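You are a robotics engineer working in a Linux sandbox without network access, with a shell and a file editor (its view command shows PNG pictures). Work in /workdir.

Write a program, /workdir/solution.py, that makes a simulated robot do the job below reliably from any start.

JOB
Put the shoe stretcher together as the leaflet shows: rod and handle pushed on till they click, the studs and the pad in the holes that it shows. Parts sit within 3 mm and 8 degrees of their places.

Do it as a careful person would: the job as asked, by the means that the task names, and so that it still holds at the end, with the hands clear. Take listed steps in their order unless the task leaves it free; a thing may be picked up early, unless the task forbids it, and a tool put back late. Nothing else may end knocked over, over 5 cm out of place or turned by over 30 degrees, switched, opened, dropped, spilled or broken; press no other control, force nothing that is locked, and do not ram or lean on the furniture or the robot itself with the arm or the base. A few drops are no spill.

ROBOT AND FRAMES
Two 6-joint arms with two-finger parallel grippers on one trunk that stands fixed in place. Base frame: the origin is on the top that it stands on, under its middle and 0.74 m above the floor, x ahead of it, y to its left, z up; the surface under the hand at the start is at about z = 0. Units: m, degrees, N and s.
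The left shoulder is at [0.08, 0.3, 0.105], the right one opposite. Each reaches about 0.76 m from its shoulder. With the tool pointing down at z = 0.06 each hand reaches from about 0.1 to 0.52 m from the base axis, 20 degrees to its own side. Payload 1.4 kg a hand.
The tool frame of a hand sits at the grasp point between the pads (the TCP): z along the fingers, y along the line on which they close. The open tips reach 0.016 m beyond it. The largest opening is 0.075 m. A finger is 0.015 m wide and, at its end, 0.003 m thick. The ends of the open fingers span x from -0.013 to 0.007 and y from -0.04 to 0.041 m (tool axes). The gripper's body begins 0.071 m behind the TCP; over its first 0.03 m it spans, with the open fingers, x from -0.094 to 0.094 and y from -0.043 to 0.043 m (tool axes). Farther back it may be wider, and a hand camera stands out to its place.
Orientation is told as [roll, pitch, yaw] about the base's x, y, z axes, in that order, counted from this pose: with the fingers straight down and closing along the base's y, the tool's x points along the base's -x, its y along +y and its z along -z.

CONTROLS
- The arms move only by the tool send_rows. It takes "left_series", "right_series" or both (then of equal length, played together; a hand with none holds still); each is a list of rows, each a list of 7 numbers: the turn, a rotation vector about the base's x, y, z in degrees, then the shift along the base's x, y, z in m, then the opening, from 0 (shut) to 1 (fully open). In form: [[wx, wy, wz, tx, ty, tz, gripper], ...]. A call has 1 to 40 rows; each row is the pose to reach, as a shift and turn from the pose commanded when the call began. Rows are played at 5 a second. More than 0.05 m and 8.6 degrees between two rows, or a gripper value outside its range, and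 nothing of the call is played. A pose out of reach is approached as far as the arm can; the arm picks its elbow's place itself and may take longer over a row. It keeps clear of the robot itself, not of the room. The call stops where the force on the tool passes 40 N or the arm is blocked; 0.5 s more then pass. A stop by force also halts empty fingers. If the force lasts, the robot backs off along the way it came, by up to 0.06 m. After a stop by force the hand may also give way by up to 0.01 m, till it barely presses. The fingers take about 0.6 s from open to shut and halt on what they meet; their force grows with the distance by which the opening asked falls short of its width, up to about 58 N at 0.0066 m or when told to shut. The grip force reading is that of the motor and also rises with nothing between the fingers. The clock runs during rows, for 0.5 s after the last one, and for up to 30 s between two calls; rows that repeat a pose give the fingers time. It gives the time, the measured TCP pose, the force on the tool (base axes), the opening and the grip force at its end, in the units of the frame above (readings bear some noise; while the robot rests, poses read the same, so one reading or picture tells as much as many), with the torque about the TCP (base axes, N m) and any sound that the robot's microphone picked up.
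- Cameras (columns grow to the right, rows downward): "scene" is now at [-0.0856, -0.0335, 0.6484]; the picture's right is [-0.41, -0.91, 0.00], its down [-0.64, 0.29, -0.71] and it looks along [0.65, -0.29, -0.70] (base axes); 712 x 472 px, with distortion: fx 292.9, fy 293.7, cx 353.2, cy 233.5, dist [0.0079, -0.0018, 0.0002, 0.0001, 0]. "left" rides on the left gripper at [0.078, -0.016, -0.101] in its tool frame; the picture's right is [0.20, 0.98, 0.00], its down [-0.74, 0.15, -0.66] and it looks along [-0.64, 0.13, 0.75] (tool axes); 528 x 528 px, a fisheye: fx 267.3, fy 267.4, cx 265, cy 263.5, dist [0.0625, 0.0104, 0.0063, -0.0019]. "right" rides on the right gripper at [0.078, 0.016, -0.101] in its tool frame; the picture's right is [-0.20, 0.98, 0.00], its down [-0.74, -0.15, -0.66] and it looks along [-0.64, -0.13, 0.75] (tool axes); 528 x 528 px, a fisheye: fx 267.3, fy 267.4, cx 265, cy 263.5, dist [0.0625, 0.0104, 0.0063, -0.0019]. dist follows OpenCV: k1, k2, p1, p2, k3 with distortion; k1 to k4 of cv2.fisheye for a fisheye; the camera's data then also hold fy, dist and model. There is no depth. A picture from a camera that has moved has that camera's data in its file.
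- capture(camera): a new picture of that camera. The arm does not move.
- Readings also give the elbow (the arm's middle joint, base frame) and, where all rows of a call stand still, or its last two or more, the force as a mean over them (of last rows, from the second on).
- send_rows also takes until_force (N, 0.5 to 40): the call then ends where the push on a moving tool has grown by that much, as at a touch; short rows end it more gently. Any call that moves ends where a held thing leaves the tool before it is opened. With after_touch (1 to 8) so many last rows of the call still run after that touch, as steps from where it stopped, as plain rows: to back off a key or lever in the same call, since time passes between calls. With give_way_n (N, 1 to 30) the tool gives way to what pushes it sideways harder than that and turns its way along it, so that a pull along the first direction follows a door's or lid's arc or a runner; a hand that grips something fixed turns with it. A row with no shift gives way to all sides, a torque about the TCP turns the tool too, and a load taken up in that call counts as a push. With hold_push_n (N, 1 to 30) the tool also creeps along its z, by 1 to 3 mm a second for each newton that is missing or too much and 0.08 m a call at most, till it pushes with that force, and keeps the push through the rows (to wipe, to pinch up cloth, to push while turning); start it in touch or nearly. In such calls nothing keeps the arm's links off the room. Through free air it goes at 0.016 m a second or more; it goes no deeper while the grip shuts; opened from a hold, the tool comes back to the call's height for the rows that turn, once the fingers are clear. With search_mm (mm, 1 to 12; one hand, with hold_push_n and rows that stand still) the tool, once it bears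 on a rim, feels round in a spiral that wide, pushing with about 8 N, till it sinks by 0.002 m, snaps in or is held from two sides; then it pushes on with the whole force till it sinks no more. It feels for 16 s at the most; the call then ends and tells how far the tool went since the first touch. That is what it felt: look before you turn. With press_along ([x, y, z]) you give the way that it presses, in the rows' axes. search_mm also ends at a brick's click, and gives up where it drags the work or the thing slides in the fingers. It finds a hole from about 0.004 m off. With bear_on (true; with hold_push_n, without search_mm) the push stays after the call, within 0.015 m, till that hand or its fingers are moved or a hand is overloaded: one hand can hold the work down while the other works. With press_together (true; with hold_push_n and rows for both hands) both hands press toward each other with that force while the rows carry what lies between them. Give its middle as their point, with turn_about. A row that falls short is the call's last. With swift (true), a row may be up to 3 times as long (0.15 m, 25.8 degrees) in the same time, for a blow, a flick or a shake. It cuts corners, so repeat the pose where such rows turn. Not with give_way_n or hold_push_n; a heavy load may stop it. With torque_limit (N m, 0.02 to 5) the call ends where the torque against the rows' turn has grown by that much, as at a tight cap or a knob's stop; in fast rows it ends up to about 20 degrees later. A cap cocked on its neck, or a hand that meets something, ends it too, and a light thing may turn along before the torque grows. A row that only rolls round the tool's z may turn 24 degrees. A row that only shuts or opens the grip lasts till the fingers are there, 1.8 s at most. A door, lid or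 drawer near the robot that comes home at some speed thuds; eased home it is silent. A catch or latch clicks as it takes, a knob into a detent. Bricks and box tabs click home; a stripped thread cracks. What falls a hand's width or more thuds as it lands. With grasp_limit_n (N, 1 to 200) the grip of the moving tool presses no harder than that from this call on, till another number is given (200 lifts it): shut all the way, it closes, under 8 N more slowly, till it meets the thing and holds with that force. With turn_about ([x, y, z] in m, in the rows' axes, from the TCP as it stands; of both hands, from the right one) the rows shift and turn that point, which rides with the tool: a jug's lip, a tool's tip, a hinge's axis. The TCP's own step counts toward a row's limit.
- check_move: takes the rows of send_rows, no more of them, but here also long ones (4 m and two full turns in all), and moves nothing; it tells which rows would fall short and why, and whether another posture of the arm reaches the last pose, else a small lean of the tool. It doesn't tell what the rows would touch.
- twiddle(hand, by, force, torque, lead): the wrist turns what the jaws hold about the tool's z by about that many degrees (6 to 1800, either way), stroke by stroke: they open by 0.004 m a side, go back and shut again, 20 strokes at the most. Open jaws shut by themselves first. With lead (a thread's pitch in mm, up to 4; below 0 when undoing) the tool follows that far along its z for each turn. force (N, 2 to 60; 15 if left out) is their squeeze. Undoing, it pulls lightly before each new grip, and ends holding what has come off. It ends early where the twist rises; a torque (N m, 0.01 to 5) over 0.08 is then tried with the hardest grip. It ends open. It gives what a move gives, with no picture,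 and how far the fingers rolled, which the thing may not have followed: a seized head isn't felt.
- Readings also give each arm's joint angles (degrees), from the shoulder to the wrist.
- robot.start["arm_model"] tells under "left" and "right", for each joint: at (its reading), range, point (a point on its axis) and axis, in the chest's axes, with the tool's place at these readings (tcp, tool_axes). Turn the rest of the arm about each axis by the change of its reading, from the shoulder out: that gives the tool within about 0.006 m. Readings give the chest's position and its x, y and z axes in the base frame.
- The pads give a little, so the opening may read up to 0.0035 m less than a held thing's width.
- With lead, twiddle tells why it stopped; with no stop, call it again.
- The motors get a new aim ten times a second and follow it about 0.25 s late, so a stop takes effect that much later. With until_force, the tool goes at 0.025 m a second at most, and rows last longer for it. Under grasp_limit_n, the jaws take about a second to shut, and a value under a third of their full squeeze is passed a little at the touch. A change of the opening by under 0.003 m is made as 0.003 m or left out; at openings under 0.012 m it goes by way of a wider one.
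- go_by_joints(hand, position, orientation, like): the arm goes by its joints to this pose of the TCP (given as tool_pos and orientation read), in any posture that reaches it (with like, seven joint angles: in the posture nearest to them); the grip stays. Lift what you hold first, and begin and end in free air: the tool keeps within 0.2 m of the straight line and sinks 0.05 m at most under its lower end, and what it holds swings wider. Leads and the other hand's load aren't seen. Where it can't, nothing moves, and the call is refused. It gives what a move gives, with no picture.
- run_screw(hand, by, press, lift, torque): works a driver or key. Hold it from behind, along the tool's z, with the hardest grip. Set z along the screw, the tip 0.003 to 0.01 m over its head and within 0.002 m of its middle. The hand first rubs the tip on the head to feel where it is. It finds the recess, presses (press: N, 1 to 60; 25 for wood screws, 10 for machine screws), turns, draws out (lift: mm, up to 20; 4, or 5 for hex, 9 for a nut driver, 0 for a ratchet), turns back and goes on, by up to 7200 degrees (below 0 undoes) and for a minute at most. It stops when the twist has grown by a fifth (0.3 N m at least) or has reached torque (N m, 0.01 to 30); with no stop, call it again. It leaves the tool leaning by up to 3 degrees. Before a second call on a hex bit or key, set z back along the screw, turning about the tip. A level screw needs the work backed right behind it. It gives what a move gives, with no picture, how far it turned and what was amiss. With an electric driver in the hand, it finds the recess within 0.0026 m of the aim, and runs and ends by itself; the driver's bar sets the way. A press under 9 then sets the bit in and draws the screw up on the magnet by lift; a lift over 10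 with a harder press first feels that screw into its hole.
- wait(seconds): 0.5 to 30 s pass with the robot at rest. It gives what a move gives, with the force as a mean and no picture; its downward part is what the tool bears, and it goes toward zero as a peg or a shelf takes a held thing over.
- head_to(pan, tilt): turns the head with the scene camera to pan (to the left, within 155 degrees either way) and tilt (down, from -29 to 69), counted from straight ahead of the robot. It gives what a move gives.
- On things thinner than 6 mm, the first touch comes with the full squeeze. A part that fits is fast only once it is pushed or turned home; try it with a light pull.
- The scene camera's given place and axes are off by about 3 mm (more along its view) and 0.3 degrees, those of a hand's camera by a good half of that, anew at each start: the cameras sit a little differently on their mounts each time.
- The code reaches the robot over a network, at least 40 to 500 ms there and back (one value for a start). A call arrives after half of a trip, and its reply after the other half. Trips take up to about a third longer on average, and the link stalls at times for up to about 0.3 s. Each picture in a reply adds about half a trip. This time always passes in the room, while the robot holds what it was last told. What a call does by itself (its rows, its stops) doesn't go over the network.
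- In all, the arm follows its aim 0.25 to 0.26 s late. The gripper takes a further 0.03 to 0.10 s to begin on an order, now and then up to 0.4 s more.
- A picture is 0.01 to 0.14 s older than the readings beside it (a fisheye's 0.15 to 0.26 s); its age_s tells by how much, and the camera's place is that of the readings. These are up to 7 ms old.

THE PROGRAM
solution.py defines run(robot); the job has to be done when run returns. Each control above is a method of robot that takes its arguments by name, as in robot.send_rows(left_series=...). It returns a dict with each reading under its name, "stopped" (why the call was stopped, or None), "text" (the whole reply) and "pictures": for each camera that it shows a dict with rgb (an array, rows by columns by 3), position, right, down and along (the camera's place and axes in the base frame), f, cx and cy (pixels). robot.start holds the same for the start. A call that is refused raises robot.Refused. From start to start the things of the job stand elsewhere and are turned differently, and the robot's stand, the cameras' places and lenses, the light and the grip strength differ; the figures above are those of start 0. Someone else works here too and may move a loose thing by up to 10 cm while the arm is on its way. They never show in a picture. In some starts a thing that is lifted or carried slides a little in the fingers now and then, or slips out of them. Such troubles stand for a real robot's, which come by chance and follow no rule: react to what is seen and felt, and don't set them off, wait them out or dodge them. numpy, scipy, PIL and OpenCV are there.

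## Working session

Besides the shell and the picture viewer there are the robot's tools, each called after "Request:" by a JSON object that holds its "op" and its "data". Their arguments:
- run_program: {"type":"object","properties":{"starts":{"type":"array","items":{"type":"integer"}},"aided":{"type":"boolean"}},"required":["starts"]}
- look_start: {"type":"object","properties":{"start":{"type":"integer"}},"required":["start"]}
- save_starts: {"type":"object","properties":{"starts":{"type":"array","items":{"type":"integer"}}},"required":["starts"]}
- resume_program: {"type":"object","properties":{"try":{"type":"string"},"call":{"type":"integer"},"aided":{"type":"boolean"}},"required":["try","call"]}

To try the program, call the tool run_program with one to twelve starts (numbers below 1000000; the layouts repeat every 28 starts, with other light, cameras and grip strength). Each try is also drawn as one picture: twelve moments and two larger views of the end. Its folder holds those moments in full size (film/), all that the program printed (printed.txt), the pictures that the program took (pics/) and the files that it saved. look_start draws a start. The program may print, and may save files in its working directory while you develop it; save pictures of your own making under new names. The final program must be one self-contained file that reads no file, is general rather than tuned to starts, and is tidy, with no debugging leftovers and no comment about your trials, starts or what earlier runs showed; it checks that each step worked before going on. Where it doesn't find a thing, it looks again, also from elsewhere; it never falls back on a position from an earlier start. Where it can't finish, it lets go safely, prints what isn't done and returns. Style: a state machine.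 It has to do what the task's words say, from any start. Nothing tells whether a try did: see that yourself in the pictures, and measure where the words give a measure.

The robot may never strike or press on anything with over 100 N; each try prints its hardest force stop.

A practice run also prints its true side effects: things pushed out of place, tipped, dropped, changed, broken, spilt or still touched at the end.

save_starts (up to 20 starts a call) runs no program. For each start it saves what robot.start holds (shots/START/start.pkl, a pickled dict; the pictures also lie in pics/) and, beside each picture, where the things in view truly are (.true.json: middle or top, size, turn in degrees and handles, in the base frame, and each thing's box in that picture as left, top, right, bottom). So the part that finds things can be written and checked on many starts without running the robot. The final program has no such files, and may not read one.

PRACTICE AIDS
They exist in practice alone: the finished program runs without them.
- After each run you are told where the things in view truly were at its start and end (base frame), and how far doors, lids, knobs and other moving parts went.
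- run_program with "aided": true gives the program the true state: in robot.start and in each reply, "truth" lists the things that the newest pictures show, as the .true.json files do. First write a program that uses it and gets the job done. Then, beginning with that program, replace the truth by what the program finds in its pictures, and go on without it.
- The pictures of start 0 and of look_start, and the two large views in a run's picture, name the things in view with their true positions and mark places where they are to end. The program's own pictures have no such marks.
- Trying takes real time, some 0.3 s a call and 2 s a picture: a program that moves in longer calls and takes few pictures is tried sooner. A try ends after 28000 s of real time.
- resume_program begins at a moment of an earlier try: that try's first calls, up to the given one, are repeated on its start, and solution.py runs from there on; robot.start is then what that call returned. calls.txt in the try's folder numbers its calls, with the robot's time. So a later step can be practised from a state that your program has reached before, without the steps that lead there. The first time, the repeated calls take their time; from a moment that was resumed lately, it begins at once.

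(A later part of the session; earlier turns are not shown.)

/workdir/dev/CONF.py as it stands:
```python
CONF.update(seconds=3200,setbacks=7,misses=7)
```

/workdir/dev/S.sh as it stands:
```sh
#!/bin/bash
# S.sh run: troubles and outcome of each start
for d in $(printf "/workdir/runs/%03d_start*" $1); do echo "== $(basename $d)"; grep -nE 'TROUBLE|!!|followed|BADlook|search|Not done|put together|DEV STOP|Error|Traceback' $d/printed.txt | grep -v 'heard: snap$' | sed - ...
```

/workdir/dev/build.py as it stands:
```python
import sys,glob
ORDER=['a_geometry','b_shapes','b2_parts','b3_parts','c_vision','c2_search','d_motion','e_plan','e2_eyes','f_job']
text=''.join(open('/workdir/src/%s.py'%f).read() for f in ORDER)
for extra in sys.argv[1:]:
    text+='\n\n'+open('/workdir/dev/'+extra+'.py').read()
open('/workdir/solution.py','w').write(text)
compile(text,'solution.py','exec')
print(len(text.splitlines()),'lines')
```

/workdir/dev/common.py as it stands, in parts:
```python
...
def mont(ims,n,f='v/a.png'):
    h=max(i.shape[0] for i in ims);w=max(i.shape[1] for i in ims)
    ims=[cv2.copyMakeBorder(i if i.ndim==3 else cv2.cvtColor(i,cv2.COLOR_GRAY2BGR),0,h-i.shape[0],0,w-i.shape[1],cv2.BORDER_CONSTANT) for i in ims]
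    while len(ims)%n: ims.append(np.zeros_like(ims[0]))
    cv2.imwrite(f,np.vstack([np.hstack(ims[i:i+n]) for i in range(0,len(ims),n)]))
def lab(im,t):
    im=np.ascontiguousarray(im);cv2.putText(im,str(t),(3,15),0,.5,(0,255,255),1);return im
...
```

```bash
cd /workdir && python3 - <<'E'
import sys,cv2,numpy as np
sys.path.insert(0,'dev')
from common import mont,lab
d='runs/049_start343888/pics/'
ids=['409_left','414_left','419_left','423_left','439_left','444_left','460_left','464_left','467_left','471_right','479_right','506_right','509_right','533_left','563_right','604_right']
ims=[]
for i in ids:
    im=cv2.imread(d+i+'.png'); im=cv2.resize(im,(400,400),interpolation=cv2.INTER_AREA)
    ims.append(lab(im,i))
mont(ims,4,'v/a.png')
E
sed -n 335,425p runs/049_start343888/calls.txt | cut -c1-100 | awk '{printf "%s %s %s | ", $1,$2,substr($4,1,4)}'
```

```text
335 877.0 send | 336 877.2 capt | 337 881.2 send | 338 881.5 capt | 339 887.1 send | 340 887.4 capt | 341 896.6 send | 342 899.8 send | 343 900.1 capt | 344 902.3 send | 345 903.7 send | 346 905.2 send | 347 906.6 send | 348 908.0 send | 349 909.4 send | 350 910.8 send | 351 912.2 send | 352 913.6 send | 353 915.0 send | 354 916.3 send | 355 917.4 go_b | 356 918.4 go_b | 357 918.7 capt | 358 921.1 send | 359 923.7 send | 360 928.3 send | 361 928.6 capt | 362 931.4 send | 363 937.4 send | 364 937.7 capt | 365 942.2 send | 366 942.5 capt | 367 946.8 send | 368 947.1 capt | 369 951.3 send | 370 951.6 capt | 371 954.0 send | 372 955.4 send | 373 957.3 send | 374 958.6 send | 375 960.1 send | 376 961.5 send | 377 962.8 send | 378 964.3 send | 379 965.7 send | 380 967.1 send | 381 968.5 send | 382 969.9 send | 383 971.1 send | 384 972.1 go_b | 385 973.1 go_b | 386 973.4 capt | 387 975.8 send | 388 978.4 send | 389 983.0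 send | 390 983.3 capt | 391 986.1 send | 392 997.7 send | 393 1002.9 send | 394 1008.1 send | 395 1010.2 send | 396 1013.2 send | 397 1018.5 send | 398 1021.5 send | 399 1023.5 send | 400 1030.4 send | 401 1035.6 send | 402 1040.2 send | 403 1040.5 capt | 404 1044.8 send | 405 1045.1 capt | 406 1049.4 send | 407 1049.7 capt | 408 1054.0 send | 409 1054.3 capt | 410 1056.9 send | 411 1060.9 send | 412 1061.2 capt | 413 1063.4 send | 414 1068.7 send | 415 1072.1 send | 416 1072.4 capt | 417 1073.1 capt | 418 1078.9 send | 419 1080.3 send | 420 1080.5 capt | 421 1083.8 send | 422 1089.2 send | 423 1090.2 send | 424 1090.5 capt | 425 1091.2 capt | 
```

View /workdir/v/a.png

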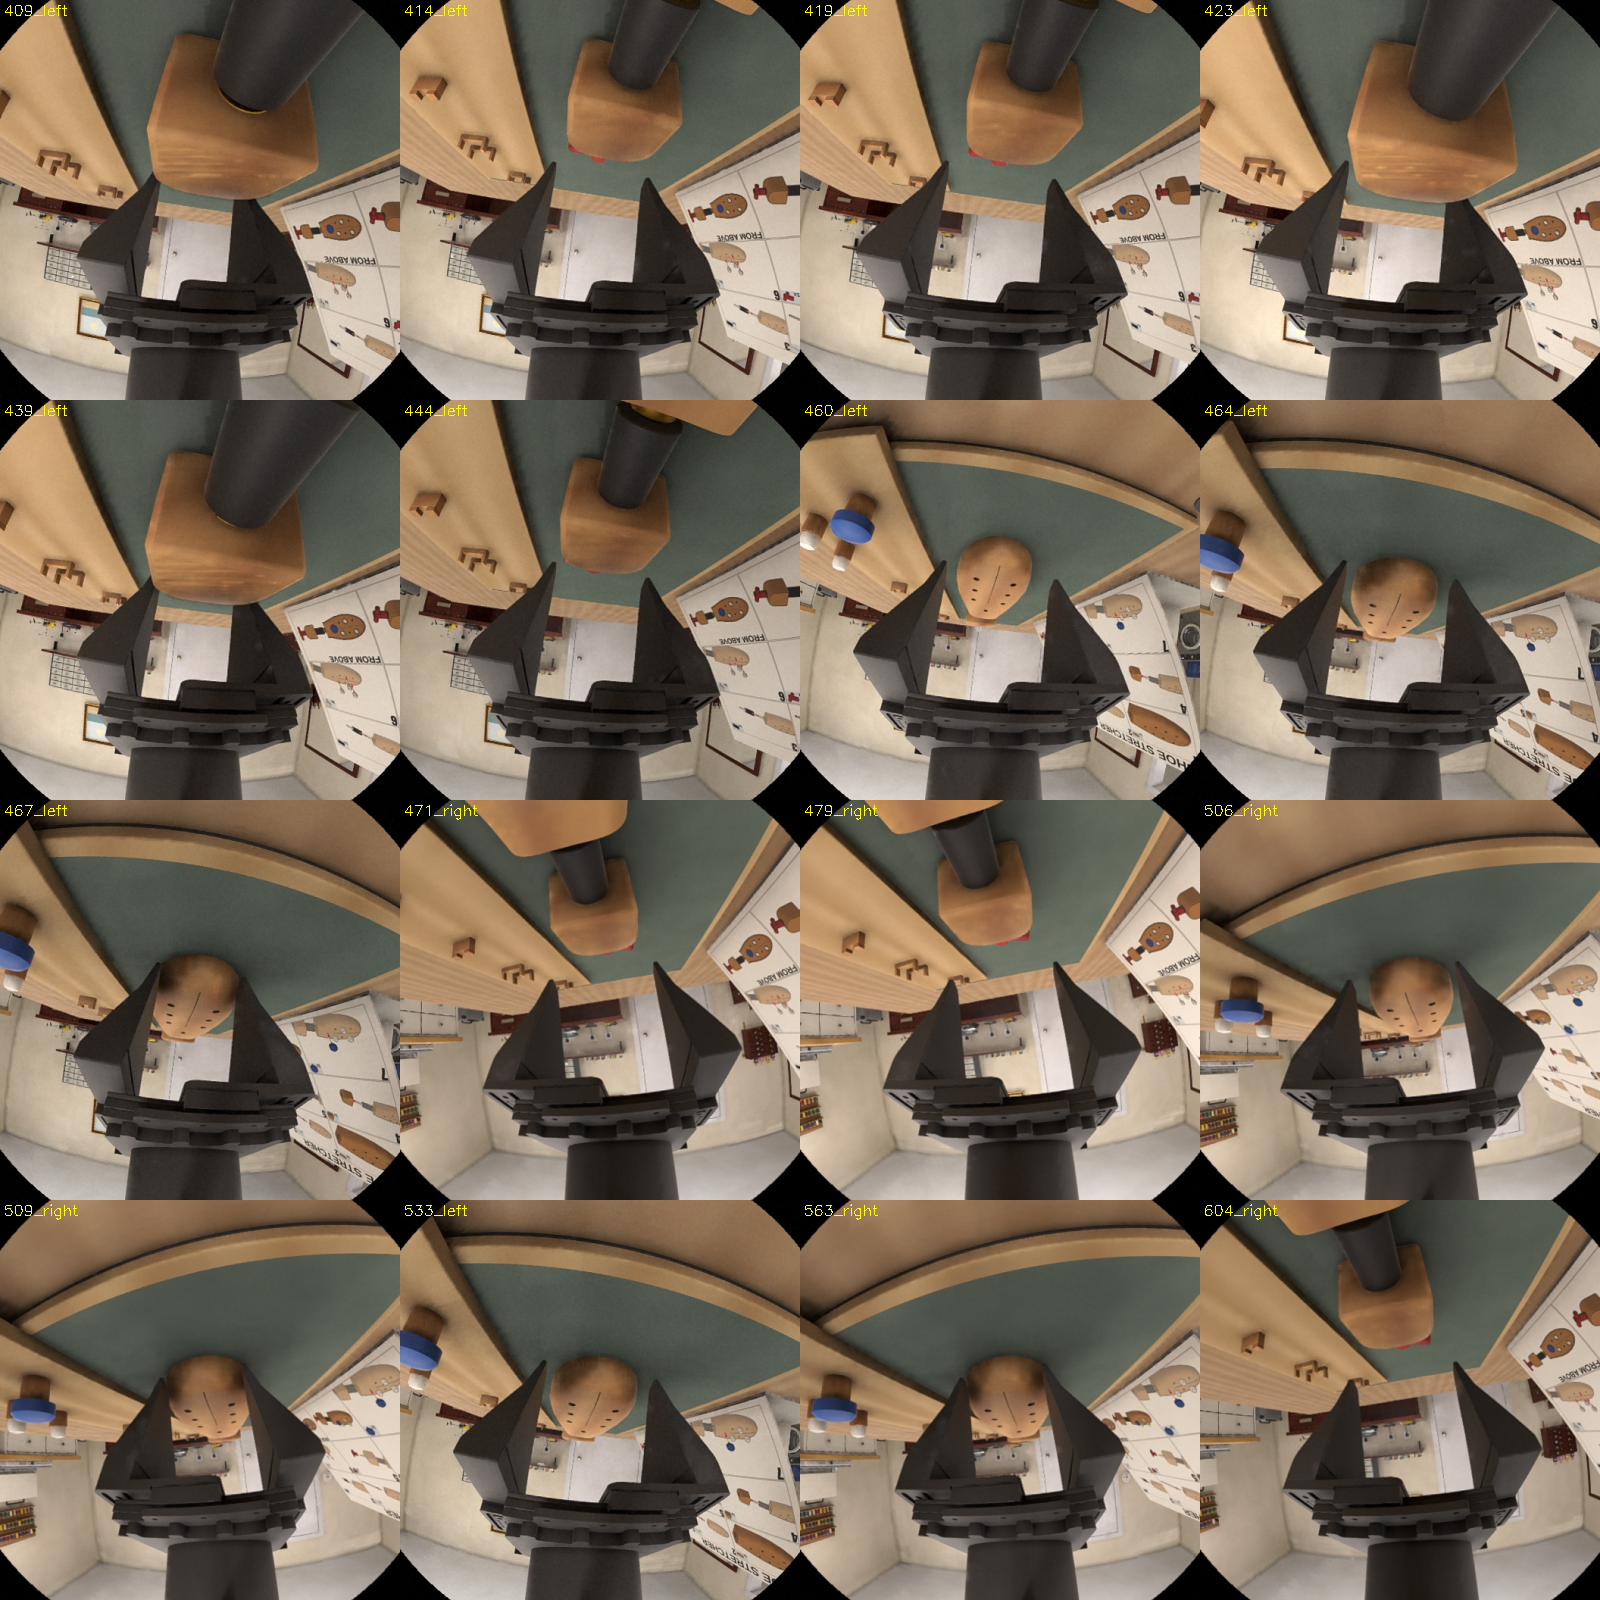

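```bash
cd /workdir && cp solution.py dev/solution_v12_clean.py && cp -r src src_v12 && python3 dev/build.py hooks && cat dev/hooks.py | head -220
```

```text
2737 lines
# ---- dev hooks
import pickle, time, os, sys, traceback
np.set_printoptions(suppress=True, linewidth=200, precision=1)
DEV = dict(n=0, calls=0, truth=[], save=True, t0=time.time(), stop=None)
CONF = {}
if os.path.exists('/workdir/dev/CONF.py'): exec(open('/workdir/dev/CONF.py').read())
TRUE_NAME = dict(toe='toe block', heel='heel block', rod='stretcher rod', spacer='spacer', handle='handle', pad='instep pad', stud1='stud', stud2='stud', stud3='stud', rack='rack')
CENTRE = dict(toe=(-.076, 0, -.002), heel=(.0273, 0, -.001), rod=(.0715, 0, 0), spacer=(.02, 0, 0), handle=(.0165, 0, 0), pad=(-.0005, 0, 0), stud1=(-.001, 0, 0), stud2=(-.001, 0, 0), stud3=(-.001, 0, 0), rack=(0, 0, .012))
def true_thing(w, name):
    c = carry(w.pose(name), CENTRE[name])
    t = [x for x in DEV['truth'] if TRUE_NAME[name] in x['name']]
    return c, (min(t, key=lambda x: np.linalg.norm(np.array(x['centre']) - c)) if t else None)
def truth_err(w, name):
    if not w.is_known(name): return ''
    c, t = true_thing(w, name)
    if t is None: return ''
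    return 'err%s' % ((c - t['centre']) @ w.pose('toe')[:3, :3] * 1e3)
def overlay(w, pic, k=2):
    im = cv2.resize(np.ascontiguousarray(pic.raw[..., ::-1].astype(np.uint8)), None, fx=k, fy=k, interpolation=cv2.INTER_CUBIC)
    cam = w.camera_pose(pic)
    for o in w.outlines(pic, [b.name for b in w.known()] + ['left', 'right']):
        off, sure = w.measure(pic, o, np.zeros((len(o.points), len(w.cov))), 2.5)
        for p, a, s in zip(pic.pixels(carry(inverse(cam), o.points)), off, sure):
            cv2.circle(im, tuple(int(round(v * k + (k - 1) / 2)) for v in p), 1 if k > 1 else 0, (0, 255, 0) if s > 0 and abs(a) < 1 else (0, 255, 255) if s > 0 else (255, 128, 0) if s < 0 else (0, 0, 255), -1)
    return im[::-1, ::-1] if pic.fisheye else im
class Spy:
    def __init__(s, robot):
        s.r = robot; s.start = robot.start; s.Refused = robot.Refused
        DEV['truth'] = robot.start.get('truth', [])
    def __getattr__(s, name):
        def f(**k):
            DEV['calls'] += 1
            r = getattr(s.r, name)(**k)
            if r.get('truth'): DEV['truth'] = r['truth']
            if name != 'capture':
                DEV['reply'] = r
                odd = [l for l in r['text'].splitlines() if not l.startswith(('stops so far', 'clock', 'left_', 'right_', 'chest', 'head', 'truth', 'left joints allow', 'right joints allow'))]
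                if odd: print('   [%d] %s !! %s' % (DEV['calls'], name, ' | '.join(odd)[:300]))
            else: DEV['last_capture'] = r
            return r
        return f
def dump_look(eyes, before, tag=''):
    w = eyes.world; job = DEV['job']
    DEV['n'] += 1
    extra = ''
    if job.name in PARTS and w.is_known(job.name):
        name = job.name
        extra = '| %s %s toe %s' % (name, truth_err(w, name), truth_err(w, 'toe'))
        if job.leg is not None and np.linalg.norm(job.off_seat(name)[1:]) < .03 and job.off_seat(name)[0] < PARTS[name].entry + .04:
            rel = inverse(job.seat_pose(name)) @ w.pose(name)
            extra += ' off%s tilt%s toe@%s %.1f bias%s' % (rel[:3, 3] / MM, rel[1:3, 0] / DEG, w.relative('toe', 'board')[:2, 3] / MM, heading(w.relative('toe', 'board')[:3, 0]) / DEG, job.rig.bias[job.leg.side] / DEG)
        elif job.leg is not None and w.root(name) is None:
            extra += ' miss%s' % (carry(inverse(w.pose(name) @ job.leg.grip.tool), w.pose(job.leg.side)[:3, 3]) / MM)
    print(' '.join((' '.join(['%s%d [%d] %s' % (tag, DEV['n'], DEV['calls'], eyes.picture.camera[0]), ' '.join('%s %.2f/%d' % (n, v.share, v.telling) for n, v in eyes.matches.items() if v.telling > 9 and (v.share < .75 or n == job.name)), 'LOST%s' % sorted(eyes.lost) if eyes.lost else '', extra])).split()).join(['  ', '']).replace('[ ', '['))
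    if DEV['save']:
        cv2.imwrite('o%03d.jpg' % DEV['n'], overlay(w, eyes.picture), [1, 85])
        pickle.dump(dict(before=before, after=w.snapshot(), joints=dict(w.joints), mount=w.mount, camera=eyes.picture.camera, reply=DEV['last_capture'], lost=set(eyes.lost), name=job.name), open('p%03d.pkl' % DEV['n'], 'wb'))
def state_before(w):
    return pickle.dumps((w.snapshot(), dict(w.joints), dict(w.opening), dict(w.colours)))
_look = Eyes.look
def look(self, camera, *a, **k):
    before = state_before(self.world)
    r = _look(self, camera, *a, **k)
    dump_look(self, before, 'look ' if r else 'BADlook ')
    return r
Eyes.look = look
_search = Eyes.search
def search(self, name):
    before = state_before(self.world)
    r = _search(self, name)
    dump_look(self, before, 'search %s %s %s ' % (name, r, truth_err(self.world, name)))
    return r
Eyes.search = search
_locate = Eyes.locate_leaflet
def locate(self):
    _locate(self)
    t = [x for x in DEV['truth'] if 'leaflet' in x['name']]; P = self.world.pose('leaflet')
    if t: print('   leaflet off', (P[:2, 3] - t[0]['centre'][:2]) @ P[:2, :2] / MM, '%.0f' % ((heading(P[:3, 0]) / DEG - t[0]['yaw'] + 180) % 360 - 180))
Eyes.locate_leaflet = locate
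_follow = Eyes.follow
def follow(self, name, prior, *a):
    old = self.world.bodies[name].local
    r = _follow(self, name, prior, *a)
    if r is not prior: print('   followed', name, step_between(old, self.world.bodies[name].local) / ([DEG] * 3 + [MM] * 3))
    return r
Eyes.follow = follow
_exert = Rig.exert
def exert(self, leans, aims=()):
    w = self.world; t0 = {s: w.pose(s) for s in leans}
    _exert(self, leans, aims)
    R = DEV['job'].seat_pose(DEV['job'].name)[:3, :3] if not aims and DEV['job'].name in PARTS else w.pose('board')[:3, :3]
    if aims: print('   tips z', *[carry(w.pose(s), TIP_LENGTH * EZ)[2].round(4) for s in SIDES], end='')
    print('   exert', *[x for s in leans for x in (s[0], '%.0fdeg' % (np.abs(leans[s]).max() / DEG), (w.pose(s)[:3, 3] - t0[s][:3, 3]) @ R / MM, 'F', np.array(DEV['reply'][s + '_ft_force']) @ R)])
Rig.exert = exert
_first = Planner.first_leg
def first_leg(self):
    leg = _first(self); w = self.world
    print('   plan cost %.1f' % self.cost)
    for tb, pl, h in self.entries or []:
        side, g = self.holds[h]; rel = inverse(w.pose('board')) @ tb.poses[pl]; tool = tb.poses[pl] @ g.tool
        print('     ', side, 'c %.1f g %.1f' % (tb.costs[pl, h], g.cost), g.point / MM, 'tilt %.0f' % (math.acos(-tool[2, 2]) / DEG), 'q', np.round(w.joints_for(side, tool) / DEG).astype(int), 'at', rel[:2, 3] / MM, 'yaw %.0f' % (heading(rel[:3, 0]) / DEG))
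    return leg
Planner.first_leg = first_leg
_step = Job.step
def step(self, state):
    DEV['job'] = self
    checkpoint(self, state)
    print('%s %s [call %d, %.0f s, clock %.0f]' % (state.name, self.name, DEV['calls'], time.time() - DEV['t0'], DEV.get('reply', {}).get('clock', 0)), flush=True)
    if time.time() - DEV['t0'] > CONF.get('seconds', 2400) or sum(self.setbacks.values()) > CONF.get('setbacks', 4) or self.misses > CONF.get('misses', 6) or CONF.get('stop', lambda j, s: 0)(self, state):
        print('DEV STOP'); return State.DONE
    n = sum(self.setbacks.values())
    r = _step(self, state)
    if sum(self.setbacks.values()) > n: print('  TROUBLE', self.problem)
    if state in (State.DRAW_BOARD, State.RETURN_BOARD): print('   drawn %.0f' % (self.drawn / MM), [(x['centre'], x['yaw']) for x in DEV['truth'] if 'board' in x['name']], self.world.pose('board')[:2, 3] / MM)
    if state is State.INSPECT: print('   final', {n: self.off_seat(n).round(4).tolist() for n in PARTS})
    if state is State.TAKE and self.leg: print('   closed %.1f for %.1f' % (self.world.opening[self.leg.side] / MM, self.leg.grip.width / MM))
    return r
Job.step = step
def checkpoint(job, st):
    w = job.world
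    own = {k: v for k, v in job.__dict__.items() if k not in ('rig', 'world', 'eyes', 'leg', 'failed')}
    own['problem'] = str(own['problem'])
    leg = job.leg and dict(job.leg.__dict__, grip=job.leg.grip.__dict__)
    state = dict(snap=w.snapshot(), world={k: v for k, v in w.__dict__.items() if k not in ('bodies', 'errors', 'cov')}, rig={k: v for k, v in job.rig.__dict__.items() if k not in ('robot', 'world')},
                 job=own, leg=leg, lost=job.eyes.lost, calls=DEV['calls'], n=DEV['n'], state=st.name)
    pickle.dump(state, open('ck%03d_%s.pkl' % (DEV['calls'], st.name), 'wb'))
def restored(robot, path):
    state = pickle.load(open(path, 'rb'))
    first = pickle.load(open('/workdir/shots/0/start.pkl', 'rb'))
    spy = Spy(robot); spy.start = first
    job = Job(spy); w = job.world
    w.restore(state['snap']); w.__dict__.update(state['world'])
    job.rig.__dict__.update(state['rig'])
    if 'command' not in state['rig']: job.rig.command = {s: job.rig.aim[s] + job.rig.lean[s] for s in SIDES}
    job.__dict__.update(state['job']); job.eyes.lost = state['lost']
    if state['leg']:
        job.leg = Leg.__new__(Leg); job.leg.__dict__.update(state['leg'])
        job.leg.grip = Grip.__new__(Grip); job.leg.grip.__dict__.update(state['leg']['grip'])
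    DEV.update(calls=state['calls'], n=state['n'], job=job)
    return job, State[state['state']]
def run(robot):
    if os.path.exists('/workdir/dev/RESUME') and robot.start.get('clock', 1) > 0:
        job, state = restored(robot, open('/workdir/dev/RESUME').read().strip())
    else:
        job, state = Job(Spy(robot)), State.SURVEY
    if 'main' in CONF: return CONF['main'](job, state)
    while state is not State.DONE:
        state = job.step(state)
```

Request:
{"op": "run_program", "data": {"starts": [343888], "aided": true}}

```text
start 343888: the program ran to its end; ended at 1350 s after 523 calls; force stops 0; side effects: none; picture: runs/050_start343888/film.png
truly, at the start (base frame, m): stretcher toe block middle [0.256, 0.09, 0.031], turned 173.0 degrees; length spacer middle [0.535, -0.049, 0.035], turned 0.0 degrees; stretcher heel block middle [0.684, 0.166, 0.032], turned 76.0 degrees; bunion stud middle [0.14, -0.07, 0.032], turned 0.0 degrees; bunion stud middle [0.188, -0.07, 0.032], turned 0.0 degrees; bunion stud middle [0.236, -0.07, 0.032], turned 0.0 degrees; instep pad middle [0.165, -0.01, 0.032], turned 0.0 degrees; stretcher rod middle [0.385, -0.049, 0.033], turned -90.0 degrees; stretcher handle middle [0.639, -0.025, 0.034], turned -179.0 degrees; shoe stretcher leaflet middle [0.401, 0.34, 0.133], turned -1.0 degrees; shoe stretcher project board middle [0.4, 0.05, 0.005], turned 0.0 degrees; parts rack middle [0.4, -0.04, 0.021], turned 0.0 degrees
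truly, at the end (base frame, m): stretcher toe block middle [0.236, 0.095, 0.031], turned 175.0 degrees; length spacer middle [0.338, 0.088, 0.032], turned -4.0 degrees; stretcher heel block middle [0.386, 0.085, 0.032], turned -4.0 degrees; bunion stud middle [0.246, 0.111, 0.043], turned -64.0 degrees; bunion stud middle [0.219, 0.078, 0.039], turned -20.0 degrees; bunion stud middle [0.197, 0.115, 0.036], turned -64.0 degrees; instep pad middle [0.272, 0.092, 0.049], turned -20.0 degrees; stretcher handle middle [0.432, 0.081, 0.033], turned -98.0 degrees; shoe stretcher leaflet middle [0.401, 0.34, 0.133], turned -1.0 degrees
 pad [call 492, 1848 s, clock 1271]
  look 177 [495] l pad 0.92/50 | pad err[9.9 -0.2 -0.3] toe err[10.3 -1.1 0. ] miss[-0.2 3. -57.9]
  look 178 [497] l pad 0.93/56 | pad err[9.9 -0.2 -0.3] toe err[10.3 -1.2 0. ] miss[0.3 -0.3 -34.8]
  look 179 [499] l pad 0.98/61 | pad err[9.9 -0.2 -0.3] toe err[10.4 -1.2 0. ] miss[-0.9 -0.3 -18.4]
  look 180 [501] l pad 0.96/67 | pad err[10. -0.3 -0.3] toe err[10.4 -1.3 0. ] miss[0.1 1. 0.2]
  look 181 [504] l pad 1.00/47 | pad err[10.3 0.1 0.8] toe err[10.3 -1.2 0. ]
   closed 26.9 for 27.4
MAKE_ROOM pad [call 504, 1873 s, clock 1298]
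LINE_UP pad [call 504, 1873 s, clock 1298]
  look 182 [506] l board 0.58/113 pad 1.00/47 | pad err[9.9 -1.1 0.2] toe err[10.4 -1. 0. ] off[47.6 -1.6 2.3] tilt[0.3 0.2] toe@[-87.8 39.4] -4.0 bias[-0. -0.1 -0. 0.1 -0.1 0. ]
  look 183 [508] l board 0.57/179 pad 1.00/47 | pad err[9.9 -1. 0.1] toe err[9.9 -0.9 0. ] off[24.4 0.5 -0.1] tilt[-0.1 -0.2] toe@[-88.3 39.6] -4.0 bias[0. -0.1 0.1 -0.3 -0.1 0.1]
  look 184 [510] l board 0.58/168 pad 1.00/47 | pad err[9.8 -0.5 -0.3] toe err[9.4 -0.9 0. ] off[17.1 0. -0.5] tilt[-0.1 0.1] toe@[-88.8 39.8] -4.0 bias[0.1 -0.1 0. -0.1 0. 0.1]
ENGAGE pad [call 510, 1892 s, clock 1312]
  look 185 [512] l pad 1.00/47 | pad err[9.5 -0.5 0.4] toe err[9.9 -0.9 0. ] off[0.7 -0.1 0.2] tilt[0.2 0.1] toe@[-88.3 39.8] -3.9 bias[0.1 -0.1 0. -0.1 0. 0.1]
SEAT pad [call 512, 1901 s, clock 1319]
   exert l 3deg [-1.   0.2 -0.4] F [14.6  0.  -0.2]
   exert l 0deg [ 1.  -0.6  0.8] F [ 1.4 -0.2 -0.1]
  look 186 [515] l pad 1.00/46 | pad err[9.2 -0.6 0.5] toe err[9.6 -1. 0. ] off[0.8 -0.1 0.2] tilt[0.1 0.3] toe@[-88.6 39.8] -3.9 bias[0.1 -0.1 0. -0.1 0. 0.1]
LET_GO pad [call 515, 1909 s, clock 1322]
CHECK pad [call 517, 1914 s, clock 1328]
  look 187 [518] l board 0.58/106 pad 0.98/56 | pad err[10.1 -0.3 0.3] toe err[10.3 -0.7 0. ] off[0.7 0. 0.1] tilt[-0.3 0. ] toe@[-87.8 39.9] -4.0 bias[0.1 -0.1 0. -0.1 0. 0.1]
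CHOOSE pad [call 518, 1915 s, clock 1328]
INSPECT toe [call 518, 1915 s, clock 1328]
  look 188 [520] l toe 0.99/102
   final {'rod': [-0.0003, -0.0001, -0.0001], 'spacer': [0.0007, 0.0, -0.0007], 'heel': [0.0013, 0.0003, -0.0], 'handle': [0.0, -0.0, 0.0], 'stud1': [0.0003, 0.0004, -0.0001], 'stud2': [0.0002, -0.0003, 0.0005], 'stud3': [0.0003, 0.0003, 0.0003], 'pad': [0.0006, -0.0, 0.0001]}
RETURN_BOARD toe [call 520, 1920 s, clock 1333]
   drawn 0 [([0.4, 0.05, 0.005], 0.0)] [410.1  47.9]
FINISH toe [call 520, 1920 s, clock 1333]
The shoe stretcher is put together.
```

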